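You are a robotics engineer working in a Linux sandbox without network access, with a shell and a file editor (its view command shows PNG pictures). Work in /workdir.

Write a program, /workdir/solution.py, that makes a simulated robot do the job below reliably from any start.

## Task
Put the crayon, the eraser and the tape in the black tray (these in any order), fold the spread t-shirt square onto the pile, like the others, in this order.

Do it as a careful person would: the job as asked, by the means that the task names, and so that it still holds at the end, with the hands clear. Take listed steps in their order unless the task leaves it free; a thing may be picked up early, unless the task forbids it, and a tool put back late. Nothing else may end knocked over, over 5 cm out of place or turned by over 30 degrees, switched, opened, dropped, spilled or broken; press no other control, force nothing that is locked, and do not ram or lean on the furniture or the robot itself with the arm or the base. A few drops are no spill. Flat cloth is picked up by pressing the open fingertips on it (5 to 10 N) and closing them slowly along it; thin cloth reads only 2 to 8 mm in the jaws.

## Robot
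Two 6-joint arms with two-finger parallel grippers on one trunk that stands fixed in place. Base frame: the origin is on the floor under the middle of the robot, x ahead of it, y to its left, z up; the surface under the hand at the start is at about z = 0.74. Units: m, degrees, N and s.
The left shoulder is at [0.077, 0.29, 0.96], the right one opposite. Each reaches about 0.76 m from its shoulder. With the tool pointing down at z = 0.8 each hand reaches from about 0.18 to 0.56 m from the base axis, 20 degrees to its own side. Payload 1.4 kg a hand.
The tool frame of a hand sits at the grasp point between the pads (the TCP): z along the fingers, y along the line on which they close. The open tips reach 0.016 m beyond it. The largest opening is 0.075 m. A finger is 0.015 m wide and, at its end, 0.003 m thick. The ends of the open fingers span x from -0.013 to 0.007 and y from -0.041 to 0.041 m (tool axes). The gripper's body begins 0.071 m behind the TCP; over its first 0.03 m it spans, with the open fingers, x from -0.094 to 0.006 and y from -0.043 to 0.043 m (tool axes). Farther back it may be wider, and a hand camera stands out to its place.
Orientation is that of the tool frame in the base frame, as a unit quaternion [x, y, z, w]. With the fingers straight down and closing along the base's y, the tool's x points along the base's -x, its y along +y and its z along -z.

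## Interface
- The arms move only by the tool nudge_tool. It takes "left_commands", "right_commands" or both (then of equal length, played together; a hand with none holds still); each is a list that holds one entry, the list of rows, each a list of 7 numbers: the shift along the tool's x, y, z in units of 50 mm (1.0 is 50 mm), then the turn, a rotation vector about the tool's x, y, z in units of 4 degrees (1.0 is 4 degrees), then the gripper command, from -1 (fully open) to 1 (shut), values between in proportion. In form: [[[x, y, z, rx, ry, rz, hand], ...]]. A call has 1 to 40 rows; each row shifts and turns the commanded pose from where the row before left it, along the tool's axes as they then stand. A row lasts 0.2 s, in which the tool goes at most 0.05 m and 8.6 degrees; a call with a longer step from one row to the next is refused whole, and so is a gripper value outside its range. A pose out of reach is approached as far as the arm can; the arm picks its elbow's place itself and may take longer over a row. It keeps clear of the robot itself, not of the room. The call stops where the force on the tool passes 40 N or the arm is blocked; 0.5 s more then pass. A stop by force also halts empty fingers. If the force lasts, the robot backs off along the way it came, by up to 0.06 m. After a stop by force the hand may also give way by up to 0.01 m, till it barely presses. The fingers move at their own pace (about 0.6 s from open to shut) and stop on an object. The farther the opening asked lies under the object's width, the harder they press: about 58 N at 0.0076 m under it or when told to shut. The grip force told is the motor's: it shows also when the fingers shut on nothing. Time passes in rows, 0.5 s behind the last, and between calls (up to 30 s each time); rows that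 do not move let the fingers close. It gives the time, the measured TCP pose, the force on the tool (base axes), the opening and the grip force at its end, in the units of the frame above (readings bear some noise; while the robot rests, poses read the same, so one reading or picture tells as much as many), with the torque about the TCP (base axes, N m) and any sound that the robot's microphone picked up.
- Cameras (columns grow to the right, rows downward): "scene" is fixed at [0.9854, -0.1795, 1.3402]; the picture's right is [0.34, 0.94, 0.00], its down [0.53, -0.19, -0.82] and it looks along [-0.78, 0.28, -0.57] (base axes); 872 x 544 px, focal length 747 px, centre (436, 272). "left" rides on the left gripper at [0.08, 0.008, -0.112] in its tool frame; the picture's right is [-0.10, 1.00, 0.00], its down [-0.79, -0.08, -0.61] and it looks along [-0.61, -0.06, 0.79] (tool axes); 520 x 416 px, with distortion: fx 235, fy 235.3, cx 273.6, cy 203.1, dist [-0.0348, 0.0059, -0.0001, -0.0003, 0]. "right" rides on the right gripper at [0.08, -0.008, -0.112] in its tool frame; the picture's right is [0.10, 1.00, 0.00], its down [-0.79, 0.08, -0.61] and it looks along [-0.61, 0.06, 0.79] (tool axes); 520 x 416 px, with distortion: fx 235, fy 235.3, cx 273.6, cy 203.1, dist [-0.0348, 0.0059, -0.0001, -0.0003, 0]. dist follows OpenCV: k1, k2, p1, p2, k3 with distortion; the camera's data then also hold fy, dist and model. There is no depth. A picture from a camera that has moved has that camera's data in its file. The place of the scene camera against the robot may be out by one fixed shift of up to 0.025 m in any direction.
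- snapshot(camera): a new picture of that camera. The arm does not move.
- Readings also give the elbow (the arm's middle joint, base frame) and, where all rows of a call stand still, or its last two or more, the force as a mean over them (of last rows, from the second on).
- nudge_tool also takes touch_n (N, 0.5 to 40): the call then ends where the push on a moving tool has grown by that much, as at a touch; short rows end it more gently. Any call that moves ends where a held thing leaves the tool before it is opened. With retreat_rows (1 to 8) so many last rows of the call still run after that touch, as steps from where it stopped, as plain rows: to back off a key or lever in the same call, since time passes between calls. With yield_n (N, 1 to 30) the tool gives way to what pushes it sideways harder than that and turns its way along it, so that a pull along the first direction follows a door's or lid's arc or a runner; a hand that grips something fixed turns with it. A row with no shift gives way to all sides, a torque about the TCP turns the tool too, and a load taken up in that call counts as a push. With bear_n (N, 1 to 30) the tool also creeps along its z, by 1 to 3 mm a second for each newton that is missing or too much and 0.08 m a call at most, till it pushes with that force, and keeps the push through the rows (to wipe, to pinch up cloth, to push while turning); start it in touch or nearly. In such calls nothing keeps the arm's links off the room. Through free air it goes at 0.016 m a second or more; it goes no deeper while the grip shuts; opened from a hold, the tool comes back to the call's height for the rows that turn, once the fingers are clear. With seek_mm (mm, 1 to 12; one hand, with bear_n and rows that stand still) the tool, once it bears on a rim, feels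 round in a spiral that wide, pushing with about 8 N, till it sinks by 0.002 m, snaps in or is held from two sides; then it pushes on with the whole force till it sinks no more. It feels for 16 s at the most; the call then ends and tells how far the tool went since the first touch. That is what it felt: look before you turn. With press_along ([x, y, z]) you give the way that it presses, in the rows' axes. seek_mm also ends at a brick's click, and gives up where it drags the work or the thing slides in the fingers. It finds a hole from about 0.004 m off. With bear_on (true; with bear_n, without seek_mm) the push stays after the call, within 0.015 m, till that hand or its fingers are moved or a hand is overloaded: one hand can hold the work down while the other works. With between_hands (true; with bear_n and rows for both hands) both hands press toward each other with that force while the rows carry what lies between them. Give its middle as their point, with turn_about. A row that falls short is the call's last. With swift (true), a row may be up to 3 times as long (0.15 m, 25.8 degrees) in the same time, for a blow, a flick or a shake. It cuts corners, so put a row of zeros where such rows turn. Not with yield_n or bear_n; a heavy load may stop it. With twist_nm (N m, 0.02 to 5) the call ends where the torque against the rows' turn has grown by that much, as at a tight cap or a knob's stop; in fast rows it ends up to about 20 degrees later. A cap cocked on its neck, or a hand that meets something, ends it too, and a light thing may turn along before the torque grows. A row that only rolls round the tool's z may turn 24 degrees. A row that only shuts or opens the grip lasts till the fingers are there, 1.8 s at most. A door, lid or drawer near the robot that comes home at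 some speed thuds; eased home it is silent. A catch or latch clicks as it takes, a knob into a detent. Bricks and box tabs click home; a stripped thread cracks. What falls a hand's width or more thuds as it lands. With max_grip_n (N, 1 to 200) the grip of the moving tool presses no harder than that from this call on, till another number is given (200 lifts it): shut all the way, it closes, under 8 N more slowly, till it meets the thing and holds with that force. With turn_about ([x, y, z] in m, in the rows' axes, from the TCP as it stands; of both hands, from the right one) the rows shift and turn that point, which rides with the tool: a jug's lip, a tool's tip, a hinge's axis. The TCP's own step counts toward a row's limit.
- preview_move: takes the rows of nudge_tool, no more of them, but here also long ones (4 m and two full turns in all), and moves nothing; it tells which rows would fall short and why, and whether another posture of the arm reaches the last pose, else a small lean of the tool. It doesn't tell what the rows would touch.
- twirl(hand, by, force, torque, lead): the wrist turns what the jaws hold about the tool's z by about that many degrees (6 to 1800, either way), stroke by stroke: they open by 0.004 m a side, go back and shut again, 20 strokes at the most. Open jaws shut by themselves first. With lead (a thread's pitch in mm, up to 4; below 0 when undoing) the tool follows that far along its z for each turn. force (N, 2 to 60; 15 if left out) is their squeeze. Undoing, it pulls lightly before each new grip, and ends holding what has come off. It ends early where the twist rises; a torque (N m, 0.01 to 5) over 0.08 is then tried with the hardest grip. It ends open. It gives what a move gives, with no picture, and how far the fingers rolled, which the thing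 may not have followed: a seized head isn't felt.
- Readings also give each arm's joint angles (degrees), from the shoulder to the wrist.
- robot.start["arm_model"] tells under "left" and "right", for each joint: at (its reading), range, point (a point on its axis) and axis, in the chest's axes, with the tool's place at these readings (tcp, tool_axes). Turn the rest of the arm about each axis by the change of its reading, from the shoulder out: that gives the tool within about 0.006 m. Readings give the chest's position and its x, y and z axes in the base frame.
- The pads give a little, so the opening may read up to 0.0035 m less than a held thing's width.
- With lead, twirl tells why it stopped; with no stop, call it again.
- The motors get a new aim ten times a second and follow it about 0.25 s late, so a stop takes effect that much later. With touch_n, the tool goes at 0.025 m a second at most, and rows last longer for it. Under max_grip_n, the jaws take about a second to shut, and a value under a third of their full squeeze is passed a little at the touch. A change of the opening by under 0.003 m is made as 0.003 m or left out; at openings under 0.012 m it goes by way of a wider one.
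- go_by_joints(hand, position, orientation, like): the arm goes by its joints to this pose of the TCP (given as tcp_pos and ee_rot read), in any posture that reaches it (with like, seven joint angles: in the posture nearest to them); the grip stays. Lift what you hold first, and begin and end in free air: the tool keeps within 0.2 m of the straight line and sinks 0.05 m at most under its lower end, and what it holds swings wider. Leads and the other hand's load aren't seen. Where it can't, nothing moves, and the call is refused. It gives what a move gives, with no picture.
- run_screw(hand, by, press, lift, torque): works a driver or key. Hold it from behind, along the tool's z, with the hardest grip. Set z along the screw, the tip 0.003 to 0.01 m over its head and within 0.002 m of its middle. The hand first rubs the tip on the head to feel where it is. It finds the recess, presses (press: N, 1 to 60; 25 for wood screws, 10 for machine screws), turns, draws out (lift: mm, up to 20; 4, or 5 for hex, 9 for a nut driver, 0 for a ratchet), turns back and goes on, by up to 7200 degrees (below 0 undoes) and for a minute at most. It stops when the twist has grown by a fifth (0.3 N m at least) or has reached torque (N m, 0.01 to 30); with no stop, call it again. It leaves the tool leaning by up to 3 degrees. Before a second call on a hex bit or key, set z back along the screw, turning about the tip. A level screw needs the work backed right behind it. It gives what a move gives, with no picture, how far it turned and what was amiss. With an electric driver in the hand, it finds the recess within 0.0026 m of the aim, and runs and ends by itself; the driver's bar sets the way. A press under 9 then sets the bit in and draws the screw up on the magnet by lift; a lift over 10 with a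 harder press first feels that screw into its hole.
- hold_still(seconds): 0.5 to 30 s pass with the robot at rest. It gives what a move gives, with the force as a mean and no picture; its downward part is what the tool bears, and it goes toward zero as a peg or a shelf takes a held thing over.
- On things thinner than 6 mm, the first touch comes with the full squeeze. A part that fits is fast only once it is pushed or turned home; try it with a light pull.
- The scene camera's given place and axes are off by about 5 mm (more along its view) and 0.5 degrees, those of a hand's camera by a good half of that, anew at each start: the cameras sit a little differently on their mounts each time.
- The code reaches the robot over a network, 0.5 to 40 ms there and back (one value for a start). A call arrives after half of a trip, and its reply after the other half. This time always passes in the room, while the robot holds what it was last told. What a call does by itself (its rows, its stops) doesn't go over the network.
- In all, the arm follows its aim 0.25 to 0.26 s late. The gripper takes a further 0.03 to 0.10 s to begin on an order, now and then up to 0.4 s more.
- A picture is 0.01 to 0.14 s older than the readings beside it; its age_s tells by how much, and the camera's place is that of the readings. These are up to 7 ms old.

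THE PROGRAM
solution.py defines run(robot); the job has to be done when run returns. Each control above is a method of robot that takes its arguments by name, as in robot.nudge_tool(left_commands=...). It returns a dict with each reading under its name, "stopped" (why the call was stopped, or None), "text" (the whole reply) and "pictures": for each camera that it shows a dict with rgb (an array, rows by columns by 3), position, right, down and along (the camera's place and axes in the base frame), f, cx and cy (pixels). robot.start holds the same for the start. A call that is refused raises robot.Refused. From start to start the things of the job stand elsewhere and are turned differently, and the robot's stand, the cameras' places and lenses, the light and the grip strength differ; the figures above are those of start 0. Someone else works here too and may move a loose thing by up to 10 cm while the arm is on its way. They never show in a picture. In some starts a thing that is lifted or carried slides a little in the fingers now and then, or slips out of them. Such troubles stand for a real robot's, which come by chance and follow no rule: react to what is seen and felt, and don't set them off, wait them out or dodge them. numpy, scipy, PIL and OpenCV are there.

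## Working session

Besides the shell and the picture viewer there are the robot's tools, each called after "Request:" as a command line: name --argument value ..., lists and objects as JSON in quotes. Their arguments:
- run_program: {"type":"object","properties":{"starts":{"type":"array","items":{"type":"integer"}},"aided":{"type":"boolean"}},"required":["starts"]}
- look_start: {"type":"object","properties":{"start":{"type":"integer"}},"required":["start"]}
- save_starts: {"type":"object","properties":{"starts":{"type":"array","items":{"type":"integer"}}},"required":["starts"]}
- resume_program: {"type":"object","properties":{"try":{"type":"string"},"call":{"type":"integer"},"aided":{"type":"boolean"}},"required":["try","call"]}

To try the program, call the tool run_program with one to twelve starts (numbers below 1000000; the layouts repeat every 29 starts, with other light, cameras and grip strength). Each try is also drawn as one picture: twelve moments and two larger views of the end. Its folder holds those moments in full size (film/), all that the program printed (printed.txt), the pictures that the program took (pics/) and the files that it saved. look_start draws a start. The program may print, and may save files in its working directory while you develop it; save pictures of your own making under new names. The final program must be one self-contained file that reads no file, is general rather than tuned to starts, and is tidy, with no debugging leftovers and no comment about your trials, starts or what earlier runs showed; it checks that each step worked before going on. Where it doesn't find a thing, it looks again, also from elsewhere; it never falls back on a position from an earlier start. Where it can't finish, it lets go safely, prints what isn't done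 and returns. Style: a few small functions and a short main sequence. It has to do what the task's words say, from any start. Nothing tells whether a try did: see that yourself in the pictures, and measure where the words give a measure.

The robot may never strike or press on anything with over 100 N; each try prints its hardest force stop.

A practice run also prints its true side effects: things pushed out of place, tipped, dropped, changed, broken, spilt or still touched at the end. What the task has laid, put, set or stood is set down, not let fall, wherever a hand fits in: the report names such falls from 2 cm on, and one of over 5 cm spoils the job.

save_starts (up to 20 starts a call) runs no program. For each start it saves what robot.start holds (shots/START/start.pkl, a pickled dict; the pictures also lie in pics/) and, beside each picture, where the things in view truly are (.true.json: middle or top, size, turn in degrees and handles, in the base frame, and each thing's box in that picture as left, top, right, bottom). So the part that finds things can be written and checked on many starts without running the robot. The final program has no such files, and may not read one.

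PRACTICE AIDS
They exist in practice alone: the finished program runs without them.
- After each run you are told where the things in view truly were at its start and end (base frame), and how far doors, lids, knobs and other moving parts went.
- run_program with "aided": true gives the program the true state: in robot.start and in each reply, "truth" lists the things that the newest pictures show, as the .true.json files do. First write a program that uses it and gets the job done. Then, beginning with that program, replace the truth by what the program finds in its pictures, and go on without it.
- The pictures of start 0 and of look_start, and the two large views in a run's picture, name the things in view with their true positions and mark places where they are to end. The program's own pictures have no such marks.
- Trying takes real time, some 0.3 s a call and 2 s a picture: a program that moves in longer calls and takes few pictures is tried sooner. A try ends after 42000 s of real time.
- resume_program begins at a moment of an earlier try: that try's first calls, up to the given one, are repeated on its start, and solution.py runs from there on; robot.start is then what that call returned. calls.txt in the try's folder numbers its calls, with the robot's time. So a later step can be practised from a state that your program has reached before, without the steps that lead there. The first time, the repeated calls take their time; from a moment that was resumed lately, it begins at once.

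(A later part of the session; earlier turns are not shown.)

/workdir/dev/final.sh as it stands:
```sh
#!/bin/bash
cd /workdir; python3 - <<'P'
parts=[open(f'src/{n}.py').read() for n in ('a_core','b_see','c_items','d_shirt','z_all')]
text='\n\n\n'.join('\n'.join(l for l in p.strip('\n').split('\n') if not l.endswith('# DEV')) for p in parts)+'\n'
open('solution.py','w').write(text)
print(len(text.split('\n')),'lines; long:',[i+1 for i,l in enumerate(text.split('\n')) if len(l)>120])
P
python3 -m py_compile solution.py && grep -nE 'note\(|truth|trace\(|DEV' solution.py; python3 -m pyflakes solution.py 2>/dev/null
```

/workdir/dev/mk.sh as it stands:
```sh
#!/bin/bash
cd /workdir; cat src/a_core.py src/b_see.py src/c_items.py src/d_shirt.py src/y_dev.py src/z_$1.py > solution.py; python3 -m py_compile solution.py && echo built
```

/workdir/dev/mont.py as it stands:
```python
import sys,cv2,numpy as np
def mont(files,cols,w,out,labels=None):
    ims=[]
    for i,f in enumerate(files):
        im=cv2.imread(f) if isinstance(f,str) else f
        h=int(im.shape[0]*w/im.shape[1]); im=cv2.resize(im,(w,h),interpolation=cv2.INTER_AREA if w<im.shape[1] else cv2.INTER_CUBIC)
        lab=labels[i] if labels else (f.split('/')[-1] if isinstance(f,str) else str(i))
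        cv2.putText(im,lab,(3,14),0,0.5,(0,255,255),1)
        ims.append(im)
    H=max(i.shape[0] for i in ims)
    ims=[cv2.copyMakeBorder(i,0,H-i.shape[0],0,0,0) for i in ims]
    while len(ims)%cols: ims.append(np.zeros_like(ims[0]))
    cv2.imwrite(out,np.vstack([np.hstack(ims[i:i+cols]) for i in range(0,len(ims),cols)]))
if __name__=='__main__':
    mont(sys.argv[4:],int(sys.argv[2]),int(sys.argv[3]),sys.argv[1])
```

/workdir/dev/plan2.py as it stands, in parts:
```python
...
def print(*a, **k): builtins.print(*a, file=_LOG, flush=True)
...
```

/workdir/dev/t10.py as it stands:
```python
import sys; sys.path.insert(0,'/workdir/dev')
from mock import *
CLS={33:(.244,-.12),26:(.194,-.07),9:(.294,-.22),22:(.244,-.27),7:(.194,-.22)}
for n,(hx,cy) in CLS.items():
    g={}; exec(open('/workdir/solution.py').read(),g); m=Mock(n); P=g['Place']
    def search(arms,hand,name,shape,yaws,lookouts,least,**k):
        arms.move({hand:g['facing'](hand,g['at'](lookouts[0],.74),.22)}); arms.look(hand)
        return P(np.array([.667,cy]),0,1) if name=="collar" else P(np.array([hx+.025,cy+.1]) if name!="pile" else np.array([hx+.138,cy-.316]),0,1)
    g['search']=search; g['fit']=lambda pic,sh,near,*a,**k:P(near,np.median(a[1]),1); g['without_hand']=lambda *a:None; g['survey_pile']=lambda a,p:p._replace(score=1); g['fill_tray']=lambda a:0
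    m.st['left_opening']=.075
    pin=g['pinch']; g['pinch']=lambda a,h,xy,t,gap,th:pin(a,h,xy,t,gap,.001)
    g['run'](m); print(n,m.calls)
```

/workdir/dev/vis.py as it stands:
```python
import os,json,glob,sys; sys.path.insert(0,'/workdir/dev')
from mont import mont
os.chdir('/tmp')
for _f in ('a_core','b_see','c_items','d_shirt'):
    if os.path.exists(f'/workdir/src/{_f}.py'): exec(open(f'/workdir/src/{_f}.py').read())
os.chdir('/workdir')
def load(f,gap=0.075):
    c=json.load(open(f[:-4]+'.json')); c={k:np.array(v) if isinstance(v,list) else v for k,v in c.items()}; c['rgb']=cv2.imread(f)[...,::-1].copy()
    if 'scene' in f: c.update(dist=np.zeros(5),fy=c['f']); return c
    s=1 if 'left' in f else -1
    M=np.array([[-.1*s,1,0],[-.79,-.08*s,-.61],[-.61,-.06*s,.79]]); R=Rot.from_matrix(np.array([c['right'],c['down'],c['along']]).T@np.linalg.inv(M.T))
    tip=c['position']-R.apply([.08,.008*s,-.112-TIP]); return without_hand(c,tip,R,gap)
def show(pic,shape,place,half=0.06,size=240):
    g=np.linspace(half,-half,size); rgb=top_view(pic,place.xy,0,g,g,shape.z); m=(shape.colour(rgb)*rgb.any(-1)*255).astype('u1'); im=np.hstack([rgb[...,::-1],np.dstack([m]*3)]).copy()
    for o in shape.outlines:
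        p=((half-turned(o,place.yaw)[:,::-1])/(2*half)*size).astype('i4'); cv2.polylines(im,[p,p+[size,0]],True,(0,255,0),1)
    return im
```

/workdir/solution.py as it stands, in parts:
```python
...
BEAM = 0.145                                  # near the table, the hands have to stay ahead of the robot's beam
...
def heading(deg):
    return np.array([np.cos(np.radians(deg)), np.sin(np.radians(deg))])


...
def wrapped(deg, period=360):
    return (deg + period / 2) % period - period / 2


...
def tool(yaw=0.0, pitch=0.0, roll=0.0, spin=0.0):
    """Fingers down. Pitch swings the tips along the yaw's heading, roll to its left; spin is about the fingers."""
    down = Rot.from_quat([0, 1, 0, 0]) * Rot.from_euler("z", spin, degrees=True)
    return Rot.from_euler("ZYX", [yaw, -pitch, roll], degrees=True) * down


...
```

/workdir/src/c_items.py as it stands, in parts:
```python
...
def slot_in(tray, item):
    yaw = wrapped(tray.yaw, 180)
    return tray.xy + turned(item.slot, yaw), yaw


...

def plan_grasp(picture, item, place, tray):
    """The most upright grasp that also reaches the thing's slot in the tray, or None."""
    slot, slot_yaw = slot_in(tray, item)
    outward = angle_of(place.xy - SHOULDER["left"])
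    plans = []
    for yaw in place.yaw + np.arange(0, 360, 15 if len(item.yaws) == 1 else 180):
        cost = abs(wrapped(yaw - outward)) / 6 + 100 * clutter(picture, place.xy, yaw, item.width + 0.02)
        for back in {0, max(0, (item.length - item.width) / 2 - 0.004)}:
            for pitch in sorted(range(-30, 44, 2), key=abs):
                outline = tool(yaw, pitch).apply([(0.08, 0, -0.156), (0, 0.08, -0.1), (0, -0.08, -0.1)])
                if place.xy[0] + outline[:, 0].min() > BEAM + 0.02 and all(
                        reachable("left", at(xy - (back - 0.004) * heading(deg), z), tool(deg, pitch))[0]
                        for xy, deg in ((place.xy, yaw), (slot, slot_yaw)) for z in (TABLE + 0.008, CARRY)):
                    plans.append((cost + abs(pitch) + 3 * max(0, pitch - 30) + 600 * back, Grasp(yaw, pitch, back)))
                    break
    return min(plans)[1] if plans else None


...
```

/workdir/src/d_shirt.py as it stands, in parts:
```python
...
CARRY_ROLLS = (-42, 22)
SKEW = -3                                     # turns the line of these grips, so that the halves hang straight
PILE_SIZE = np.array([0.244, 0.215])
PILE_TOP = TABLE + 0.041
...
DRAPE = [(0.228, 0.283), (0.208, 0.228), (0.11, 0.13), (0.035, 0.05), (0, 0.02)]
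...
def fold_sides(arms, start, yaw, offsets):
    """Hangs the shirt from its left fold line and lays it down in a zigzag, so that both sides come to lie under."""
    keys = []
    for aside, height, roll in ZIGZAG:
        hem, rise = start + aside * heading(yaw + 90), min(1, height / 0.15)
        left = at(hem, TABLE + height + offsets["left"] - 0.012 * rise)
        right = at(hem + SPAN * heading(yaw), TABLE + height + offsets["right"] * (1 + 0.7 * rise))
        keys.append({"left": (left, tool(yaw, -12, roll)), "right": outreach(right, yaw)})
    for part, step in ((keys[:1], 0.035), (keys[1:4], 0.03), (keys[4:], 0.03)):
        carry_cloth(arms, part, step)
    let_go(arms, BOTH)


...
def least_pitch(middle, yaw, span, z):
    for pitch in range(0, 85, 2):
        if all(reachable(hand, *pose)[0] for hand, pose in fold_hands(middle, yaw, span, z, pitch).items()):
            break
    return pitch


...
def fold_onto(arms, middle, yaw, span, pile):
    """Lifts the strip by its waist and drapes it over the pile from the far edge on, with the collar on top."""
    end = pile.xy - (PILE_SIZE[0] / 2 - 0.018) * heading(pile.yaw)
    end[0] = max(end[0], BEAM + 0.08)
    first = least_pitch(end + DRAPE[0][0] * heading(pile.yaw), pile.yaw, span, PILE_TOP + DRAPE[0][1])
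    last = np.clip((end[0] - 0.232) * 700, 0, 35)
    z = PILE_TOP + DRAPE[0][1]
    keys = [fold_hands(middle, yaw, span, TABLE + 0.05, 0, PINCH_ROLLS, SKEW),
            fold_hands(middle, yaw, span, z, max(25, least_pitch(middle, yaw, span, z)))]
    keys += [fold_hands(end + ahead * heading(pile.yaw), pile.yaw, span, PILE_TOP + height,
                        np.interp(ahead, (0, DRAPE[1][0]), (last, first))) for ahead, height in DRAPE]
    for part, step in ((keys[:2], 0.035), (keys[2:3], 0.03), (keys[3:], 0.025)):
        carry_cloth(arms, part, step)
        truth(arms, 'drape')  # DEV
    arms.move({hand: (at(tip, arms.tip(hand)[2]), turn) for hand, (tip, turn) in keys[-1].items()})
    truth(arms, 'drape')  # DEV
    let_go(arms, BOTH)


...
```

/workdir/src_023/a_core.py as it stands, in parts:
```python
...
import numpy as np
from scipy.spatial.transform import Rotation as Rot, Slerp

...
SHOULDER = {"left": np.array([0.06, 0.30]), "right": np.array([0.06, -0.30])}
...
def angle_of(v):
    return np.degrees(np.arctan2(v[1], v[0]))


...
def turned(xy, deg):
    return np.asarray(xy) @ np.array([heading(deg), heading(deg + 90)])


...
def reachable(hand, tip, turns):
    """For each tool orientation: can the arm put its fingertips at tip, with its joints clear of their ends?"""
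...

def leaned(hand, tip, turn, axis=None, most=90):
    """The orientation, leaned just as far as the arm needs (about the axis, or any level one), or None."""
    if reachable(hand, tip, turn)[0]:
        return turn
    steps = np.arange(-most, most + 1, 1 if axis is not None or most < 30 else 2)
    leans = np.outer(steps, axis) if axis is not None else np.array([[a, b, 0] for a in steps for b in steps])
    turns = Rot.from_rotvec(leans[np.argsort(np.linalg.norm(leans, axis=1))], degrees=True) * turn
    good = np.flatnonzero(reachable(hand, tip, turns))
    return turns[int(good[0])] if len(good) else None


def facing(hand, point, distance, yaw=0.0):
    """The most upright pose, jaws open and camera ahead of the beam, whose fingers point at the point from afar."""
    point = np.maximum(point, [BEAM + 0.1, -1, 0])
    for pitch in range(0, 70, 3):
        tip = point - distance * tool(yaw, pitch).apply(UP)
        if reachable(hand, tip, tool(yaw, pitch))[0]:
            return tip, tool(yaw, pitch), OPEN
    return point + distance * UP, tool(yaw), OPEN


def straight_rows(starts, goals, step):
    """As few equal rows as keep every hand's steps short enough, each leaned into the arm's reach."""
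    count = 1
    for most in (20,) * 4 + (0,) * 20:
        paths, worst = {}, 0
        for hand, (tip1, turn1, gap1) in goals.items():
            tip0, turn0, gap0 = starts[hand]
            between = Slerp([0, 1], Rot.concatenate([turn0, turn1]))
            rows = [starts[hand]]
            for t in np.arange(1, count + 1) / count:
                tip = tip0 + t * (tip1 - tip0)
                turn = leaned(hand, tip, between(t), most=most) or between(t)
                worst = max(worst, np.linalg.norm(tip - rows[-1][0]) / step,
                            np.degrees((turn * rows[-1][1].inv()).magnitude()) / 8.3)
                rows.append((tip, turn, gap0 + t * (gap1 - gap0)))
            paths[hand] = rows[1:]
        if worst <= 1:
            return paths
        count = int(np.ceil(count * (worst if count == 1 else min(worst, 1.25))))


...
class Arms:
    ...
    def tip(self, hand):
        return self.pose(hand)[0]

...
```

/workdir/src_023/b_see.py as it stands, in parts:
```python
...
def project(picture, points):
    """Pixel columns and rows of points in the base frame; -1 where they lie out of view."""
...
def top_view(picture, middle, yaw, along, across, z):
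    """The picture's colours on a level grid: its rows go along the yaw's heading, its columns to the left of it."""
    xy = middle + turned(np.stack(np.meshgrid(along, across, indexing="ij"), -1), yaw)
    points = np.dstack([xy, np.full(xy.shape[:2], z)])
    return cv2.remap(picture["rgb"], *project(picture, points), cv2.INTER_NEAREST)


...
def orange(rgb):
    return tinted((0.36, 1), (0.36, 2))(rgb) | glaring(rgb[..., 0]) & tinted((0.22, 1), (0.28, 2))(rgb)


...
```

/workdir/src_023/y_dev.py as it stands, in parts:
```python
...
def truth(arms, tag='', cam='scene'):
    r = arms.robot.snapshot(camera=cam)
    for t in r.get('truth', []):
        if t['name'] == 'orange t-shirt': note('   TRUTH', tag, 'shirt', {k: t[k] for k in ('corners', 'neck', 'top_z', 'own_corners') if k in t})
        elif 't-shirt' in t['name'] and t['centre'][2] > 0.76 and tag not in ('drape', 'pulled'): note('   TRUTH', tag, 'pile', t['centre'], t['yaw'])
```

View /workdir/dev/m1.png

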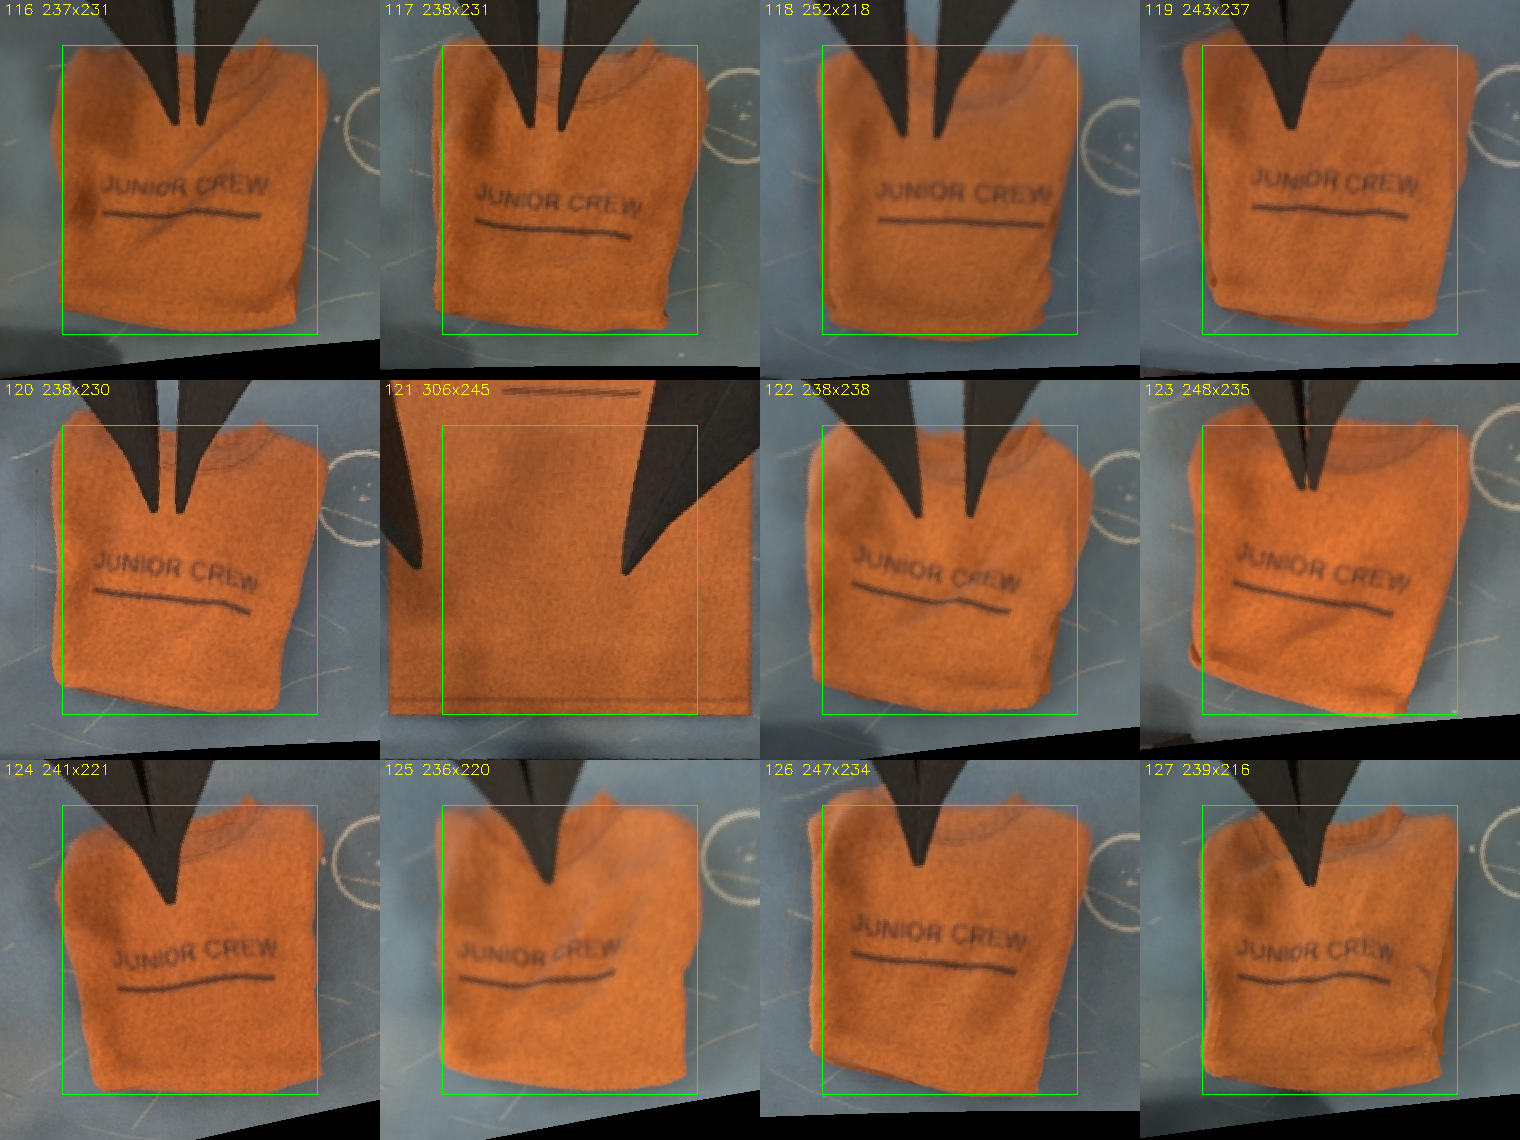

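```bash
cd /workdir; cat > dev/wid.py <<'E'
# wid.py RUN : width profiles of strip, bare pile and packet in the scene snapshots of a DEV run
exec(open('/workdir/dev/vis.py').read())
import re,ast
ims=[];lab=[]
def prof(pic,c,yaw,xs,z,half=.16):
    g=np.arange(-half,half,.001); m=orange(cv2.GaussianBlur(top_view(pic,c,yaw,xs,g,z),(1,3),0)); out=[]
    for r in m:
        k=np.flatnonzero(~r); i=len(g)//2
        out.append((round(g[k[k>i][0]]*1000),round(g[k[k<i][-1]]*1000)) if (k>i).any() and (k<i).any() else (0,0))
    return np.array(out)
A=[];B=[];C=[]
for d in sorted(glob.glob(f'runs/{sys.argv[1]}_start*'),key=lambda d:int(d.split('start')[1])):
    L=open(d+'/log.txt').read(); tags=re.findall(r"TRUTH (\w+) shirt (.*)",L); fs=sorted(glob.glob(d+'/pics/*scene.png'))[1:]
    if len(tags)!=len(fs) or 'laid' not in dict(tags): continue
    F={t:(load(f),ast.literal_eval(s)) for (t,s),f in zip(tags,fs)}
    p=re.findall(r"TRUTH (?:laid|pushed) pile (\[.*\]) (.*)",L); c=np.array(ast.literal_eval(p[-1][0]))[:2]; yaw=float(p[-1][1])+90
    xs=np.array([-.09,-.05,0,.04,.07])
    pic,t=F['laid']; a=prof(pic,c,yaw,xs,.793)
    pic2,t=F['strip']; K=np.array(t['corners'])[:,:2]; K=K[np.argsort(K[:,0])]; n=np.array(t['neck'][:2]); ya=angle_of(n-K[:2].mean(0))
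    b=prof(pic2,n,ya,np.array([-.44,-.36,-.3,-.24,-.17,-.12,-.08,-.05]),.748)
    print('%3s'%d.split('start')[1],'packet w',a[:,0]-a[:,1],'mid',(a.sum(1)//2),'| strip L',b[:,0],'R',b[:,1]); A.append(a);B.append(b)
    g=np.linspace(.05,-.52,570); ims.append(top_view(pic2,n,ya,g,np.linspace(.16,-.16,320),.748)[...,::-1].copy())
print('packet w',np.median(np.array(A)@[1,-1],0),'strip L',np.median(np.array(B)[...,0],0),'R',np.median(np.array(B)[...,1],0))
ims+=[ims[0]*0]*(12-len(ims)); cv2.imwrite('dev/m1.png',cv2.resize(np.vstack([np.hstack(ims[:6]),np.hstack(ims[6:12])]),None,fx=.75,fy=.75))
E
python3 dev/wid.py 023
```

```text
  5 packet w [118 191 201 199 197] mid [48 13 13 12 11] | strip L [102 100  96  92  89  87  85  83] R [-102 -103 -108 -112 -113 -115 -115  -90]
 10 packet w [218 230 252 255 246] mid [-15 -20 -23 -22 -16] | strip L [92 90 86 84 83 81 80 80] R [-115 -115 -114 -113 -111 -110 -110 -110]
 12 packet w [106 203 214 231 236] mid [ 37 -11 -12 -11  -8] | strip L [94 94 94 94 94 94 93 93] R [-108 -108 -109 -110 -109 -107 -106 -104]
 13 packet w [238 237 239 236 224] mid [ 8  5  5  9 19] | strip L [89 86 82 78 74 71 70 69] R [-103 -105 -108 -110 -111 -110 -109 -109]
 14 packet w [204 214 220 225 227] mid [-27 -20 -15 -14 -15] | strip L [87 85 83 81 78 77 77 77] R [-119 -121 -121 -122 -121 -121 -121 -121]
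 17 packet w [226 227 228 230 217] mid [-14 -14 -12  -9  -1] | strip L [111 108 102  98  94  92   1   1] R [-112 -112 -111 -110 -110 -110   -1   -1]
 19 packet w [207 206 210 216 208] mid [-10  -8  -5  -1   6] | strip L [115 119 120 118 116 116 116 116] R [-102 -101 -100  -97  -89  -85  -81  -80]
 20 packet w [193 194 218 214 214] mid [-26 -26 -19 -15 -14] | strip L [76 74 72 71 71 71 72 72] R [-122 -121 -118 -114 -112 -111 -105 -104]
 21 packet w [213 216 229 233 235] mid [-9 -8 -4 -2 -1] | strip L [96 93 88 86 86 86 86  1] R [-113 -113 -113 -113 -111 -111 -111   -1]
 23 packet w [203 203 214 220 221] mid [-6 -6  0  0 -1] | strip L [104 103 101  97  94  93  93  93] R [-96 -95 -96 -99 -98 -98 -98 -98]
 24 packet w [181 220 228 231 233] mid [11 -3  1  0  1] | strip L [90 89 86 84 81 81 81 82] R [-108 -108 -107 -107 -106 -105 -103 -102]
packet w [204. 214. 220. 230. 224.] strip L [94. 93. 88. 86. 86. 86. 81. 80.] R [-108. -108. -109. -110. -111. -110. -106. -102.]
```

View /workdir/dev/m1.png

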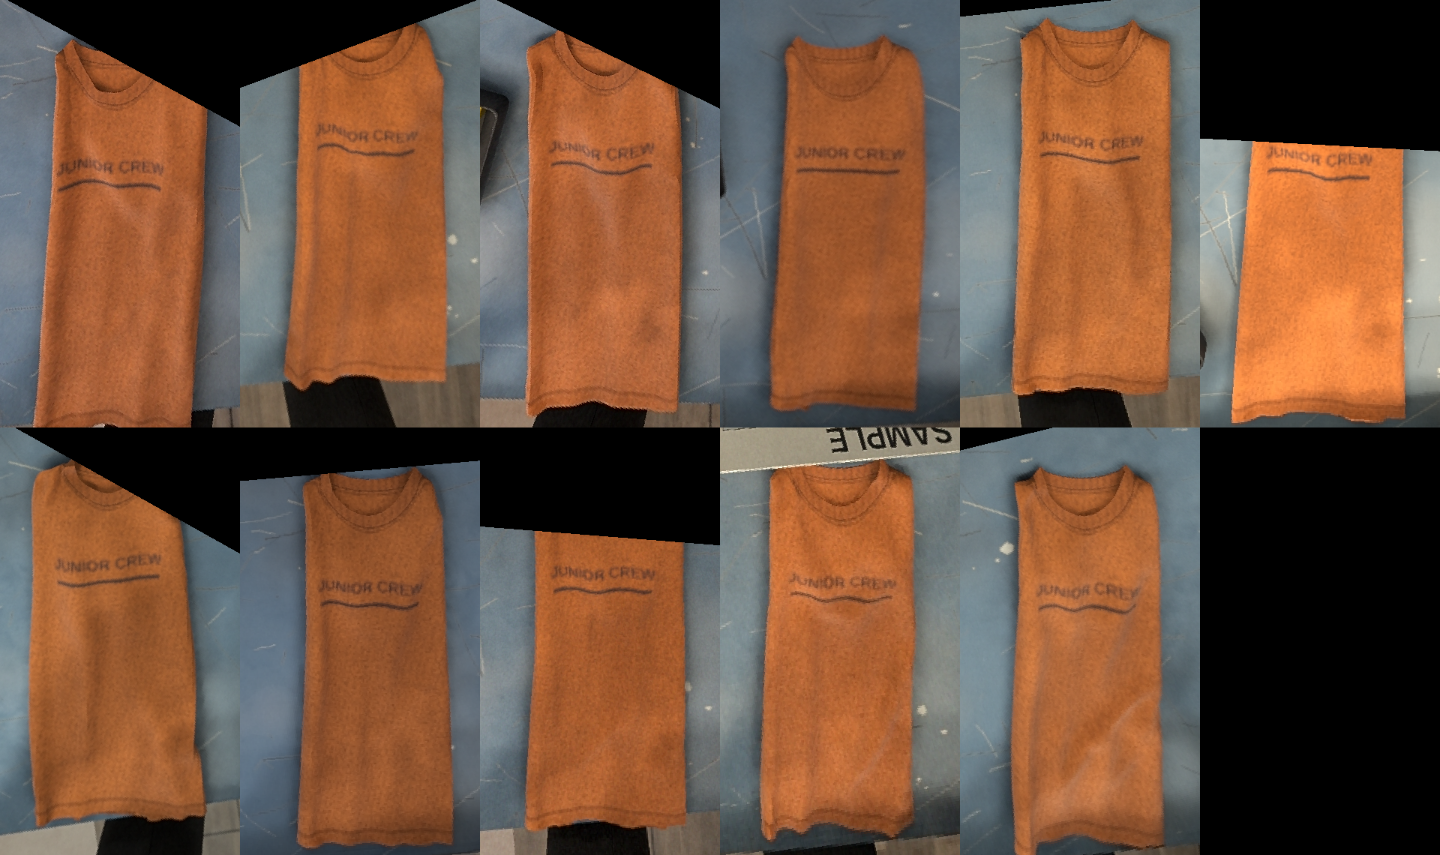

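```bash
cd /workdir; cat > dev/side.py <<'E'
exec(open('/workdir/dev/vis.py').read())
import re,ast
ims=[];lab=[]
for d in sorted(glob.glob(f'runs/{sys.argv[1]}_start*'),key=lambda d:int(d.split('start')[1])):
    L=open(d+'/log.txt').read(); tags=re.findall(r"TRUTH (\w+) shirt (.*)",L); fs=sorted(glob.glob(d+'/pics/*scene.png'))[1:]
    if len(tags)!=len(fs) or 'laid' not in dict(tags): continue
    F={t:(load(f),ast.literal_eval(s)) for (t,s),f in zip(tags,fs)}
    p=re.findall(r"TRUTH (?:laid|pushed) pile (\[.*\]) (.*)",L); c=np.array(ast.literal_eval(p[-1][0]))
    pic=F['laid'][0]; u,v=project(pic,c[None]+[.02,0,0]); im=cv2.getRectSubPix(pic['rgb'][...,::-1].copy(),(300,250),(float(u[0]),float(v[0])))
    ims.append(cv2.resize(im,None,fx=1.3,fy=1.3,interpolation=cv2.INTER_CUBIC)); cv2.putText(ims[-1],d.split('start')[1],(5,20),0,.7,(0,255,255),2)
    t=F['strip'][1]; K=np.array(t['corners'])[:,:2]; K=K[np.argsort(K[:,0])]; n=np.array(t['neck'][:2]); ya=angle_of(n-K[:2].mean(0))
    print(d[-7:],(turned(np.array(t['own_corners'])[:,:2]-n,-ya)*1000).round().astype(int).tolist())
ims+=[ims[0]*0]*(12-len(ims)); cv2.imwrite('dev/m1.png',np.vstack([np.hstack(ims[i:i+4]) for i in (0,4,8)]))
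E
python3 dev/side.py 023
```

```text
_start5 [[-481, 26], [-471, -38], [-85, 21], [-105, -102]]
start10 [[-475, 40], [-471, -44], [-111, 22], [-100, -61]]
start12 [[-474, 28], [-474, -26], [-113, 35], [-88, -58]]
start13 [[-485, 38], [-474, -30], [-102, 51], [-108, -76]]
start14 [[-472, 30], [-479, -49], [-114, 38], [-89, -62]]
start17 [[-478, 45], [-476, -56], [-104, 43], [-105, -69]]
start19 [[-467, 71], [-468, -69], [-101, 22], [-87, -17]]
start20 [[-477, 30], [-476, -38], [-108, 38], [-97, -61]]
start21 [[-482, 43], [-474, -49], [-98, 25], [-106, -62]]
start23 [[-476, 44], [-474, -35], [-110, 55], [-99, -60]]
start24 [[-473, 45], [-475, -35], [-110, 36], [-94, -70]]
```

View /workdir/dev/m1.png

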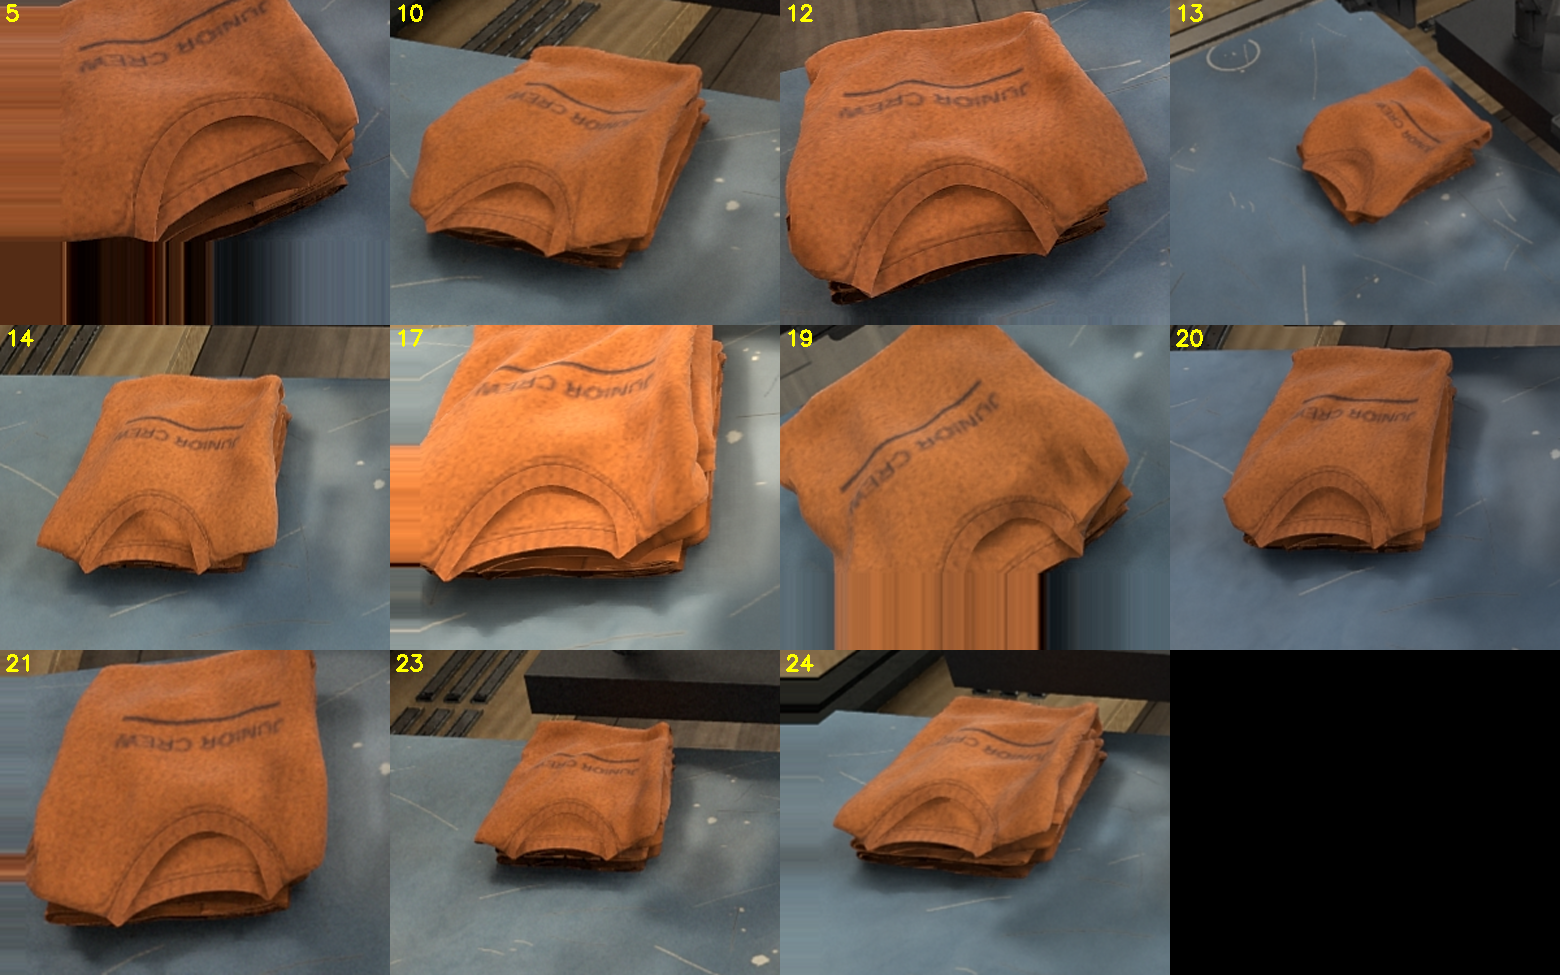

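```bash
cd /workdir; cp -r src src_024; python3 - <<'E'
p='src/a_core.py'; s=open(p).read()
s=s.replace("from scipy.spatial.transform import Rotation as Rot, Slerp","from scipy.spatial.transform import Rotation as Rot")
s=s.replace('''def straight_rows(starts, goals, step):''','''def way_round(hand, tip, start, goal):
    """The rotation vector between two orientations that keeps the camera from passing the wrist's blocked far side."""
    twist = (goal * start.inv()).as_rotvec()
    angle, halfway = np.linalg.norm(twist), Rot.from_rotvec(twist / 2) * start
    blocked = angle > np.radians(120) and halfway.apply([1, 0, 0])[:2] @ (tip[:2] - SHOULDER[hand]) > 0
    return twist * (1 - 2 * np.pi / angle) if blocked else twist


def straight_rows(starts, goals, step):''')
s=s.replace('''            between = Slerp([0, 1], Rot.concatenate([turn0, turn1]))
''','''            twist = way_round(hand, (tip0 + tip1) / 2, turn0, turn1)
''')
s=s.replace('''                turn = leaned(hand, tip, between(t), most=most) or between(t)
''','''                turn = Rot.from_rotvec(t * twist) * turn0
                turn = leaned(hand, tip, turn, most) or turn
''')
a=s.index('def leaned'); b=s.index('def facing')
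s=s[:a]+'''def leaned(hand, tip, turn, most=90):
    """The orientation, leaned just as far as the arm needs, or None."""
    if reachable(hand, tip, turn)[0]:
        return turn
    steps = np.arange(-most, most + 1, 1 if most < 30 else 2)
    leans = np.array([[a, b, 0] for a in steps for b in steps])
    turns = Rot.from_rotvec(leans[np.argsort(np.linalg.norm(leans, axis=1))], degrees=True) * turn
    good = np.flatnonzero(reachable(hand, tip, turns))
    return turns[int(good[0])] if len(good) else None


'''+s[b:]
s=s.replace('''        if worst <= 1:
            return paths
        count = int(np.ceil(count * (worst if count == 1 else min(worst, 1.25))))
''','''        if worst <= 1:
            return paths
        count = int(np.ceil(count * (worst if count == 1 else min(worst, 1.25))))
''')
open(p,'w').write(s)
E
grep -n "leaned(" src/*.py; sed -n '/^def straight_rows/,/^# ---/p' src/a_core.py
```

```text
src/a_core.py:70:def leaned(hand, tip, turn, most=90):
src/a_core.py:111:                turn = leaned(hand, tip, turn, most) or turn
src/a_core.py:178:                goals = {hand: (np.array(tip), leaned(hand, np.array(tip), turn) or turn, (*gap, last[hand][2])[0])
src/c_items.py:91:    while (turn := leaned("left", at(xy, TABLE + 0.012), tool(), most=38)) is None:
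def straight_rows(starts, goals, step):
    """As few equal rows as keep every hand's steps short enough, each leaned into the arm's reach."""
    count = 1
    for most in (20,) * 4 + (0,) * 20:
        paths, worst = {}, 0
        for hand, (tip1, turn1, gap1) in goals.items():
            tip0, turn0, gap0 = starts[hand]
            twist = way_round(hand, (tip0 + tip1) / 2, turn0, turn1)
            rows = [starts[hand]]
            for t in np.arange(1, count + 1) / count:
                tip = tip0 + t * (tip1 - tip0)
                turn = Rot.from_rotvec(t * twist) * turn0
                turn = leaned(hand, tip, turn, most) or turn
                worst = max(worst, np.linalg.norm(tip - rows[-1][0]) / step,
                            np.degrees((turn * rows[-1][1].inv()).magnitude()) / 8.3)
                rows.append((tip, turn, gap0 + t * (gap1 - gap0)))
            paths[hand] = rows[1:]
        if worst <= 1:
            return paths
        count = int(np.ceil(count * (worst if count == 1 else min(worst, 1.25))))


# ---------------------------------------------------------------- moving
```

```bash
cd /workdir; python3 - <<'E'
p='src/c_items.py'; s=open(p).read()
s=s.replace('''def plan_grasp(picture, item, place, tray):
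    """The most upright grasp that also reaches the thing's slot in the tray, or None."""
    slot, slot_yaw = slot_in(tray, item)
    outward = angle_of(place.xy - SHOULDER["left"])
''','''def plan_grasp(picture, item, place, tray, aimed):
    """The most upright grasp, close to the one aimed at, that also reaches the thing's slot in the tray, or None."""
    slot, slot_yaw = slot_in(tray, item)
    wanted = aimed.yaw if aimed else angle_of(place.xy - SHOULDER["left"])
''').replace("abs(wrapped(yaw - outward)) / 6","abs(wrapped(yaw - wanted)) / 6").replace("plan_grasp(picture, item, place, tray)\n","plan_grasp(picture, item, place, tray, grasp)\n")
open(p,'w').write(s)
p='src/d_shirt.py'; s=open(p).read()
s=s.replace("SKEW = -3 ","SKEW = -5 ")
s=s.replace('''TABLE + height + offsets["right"] * (1 + 0.7 * rise))''','''TABLE + height + offsets["right"] * (1 + 0.7 * rise) - 0.009 * rise)''')
s=s.replace('''    end = pile.xy - (PILE_SIZE[0] / 2 - 0.018) * heading(pile.yaw)
    end[0] = max(end[0], BEAM + 0.08)
    first = least_pitch(end + DRAPE[0][0] * heading(pile.yaw), pile.yaw, span, PILE_TOP + DRAPE[0][1])
    last = np.clip((end[0] - 0.232) * 700, 0, 35)
    z = PILE_TOP + DRAPE[0][1]
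''','''    end = pile.xy - (PILE_SIZE[0] / 2 - 0.018) * heading(pile.yaw)
    last = np.clip((end[0] - 0.232) * 700, 0, 35)             # the hands' last pitch, as far as the beam allows
    end[0] = max(end[0] - 0.012 * np.sin(np.radians(last)), BEAM + 0.08)
    z = PILE_TOP + DRAPE[0][1]
    first = least_pitch(end + DRAPE[0][0] * heading(pile.yaw), pile.yaw, span, z)
''')
open(p,'w').write(s)
E
grep -n "plan_grasp" src/c_items.py; dev/final.sh; python3 dev/t10.py 2>&1 | tail
cat > dev/t27.py <<'E'
import sys; sys.path.insert(0,'/workdir/dev')
from mock import *
g={}; exec(open('/workdir/solution.py').read(),g); tool=g['tool']
for tip,a,b in (((.41,.09,.78),55,-120),((.41,.09,.78),-120,55),((.41,.09,.78),-140,60),((.41,.09,.78),-90,0),((.35,.35,.78),120,-100)):
    tip=np.array(tip); rows=g['straight_rows']({'left':(tip,tool(a,16),.075)},{'left':(tip,tool(b,16),.075)},.045)['left']
    print(a,b,[round((r[1]*tool().inv()).as_euler('ZYX',degrees=True)[0]) for r in rows],all(g['reachable']('left',r[0],r[1])[0] for r in rows))
E
python3 dev/t27.py
```

```text
54:def plan_grasp(picture, item, place, tray, aimed):
116:        aimed, grasp = grasp, plan_grasp(picture, item, place, tray, grasp)
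761 lines; long: []
33 43
26 43
9 43
22 43
7 43
55 -120 [47, 39, 31, 23, 15, 7, -1, -9, -17, -25, -32, -40, -48, -56, -64, -72, -80, -88, -96, -104, -112, -120] True
-120 55 [-112, -104, -96, -88, -80, -72, -64, -56, -48, -40, -32, -25, -17, -9, -1, 7, 15, 23, 31, 39, 47, 55] True
-140 60 [-132, -124, -116, -108, -100, -92, -84, -76, -68, -60, -52, -44, -36, -28, -20, -12, -4, 4, 12, 20, 28, 36, 44, 52, 60] True
-90 0 [-82, -74, -65, -57, -49, -41, -33, -25, -16, -8, 0] True
120 -100 [112, 104, 96, 87, 79, 71, 63, 55, 47, 39, 30, 22, 14, 6, -2, -10, -19, -27, -35, -43, -51, -59, -67, -76, -84, -92, -100] True
```

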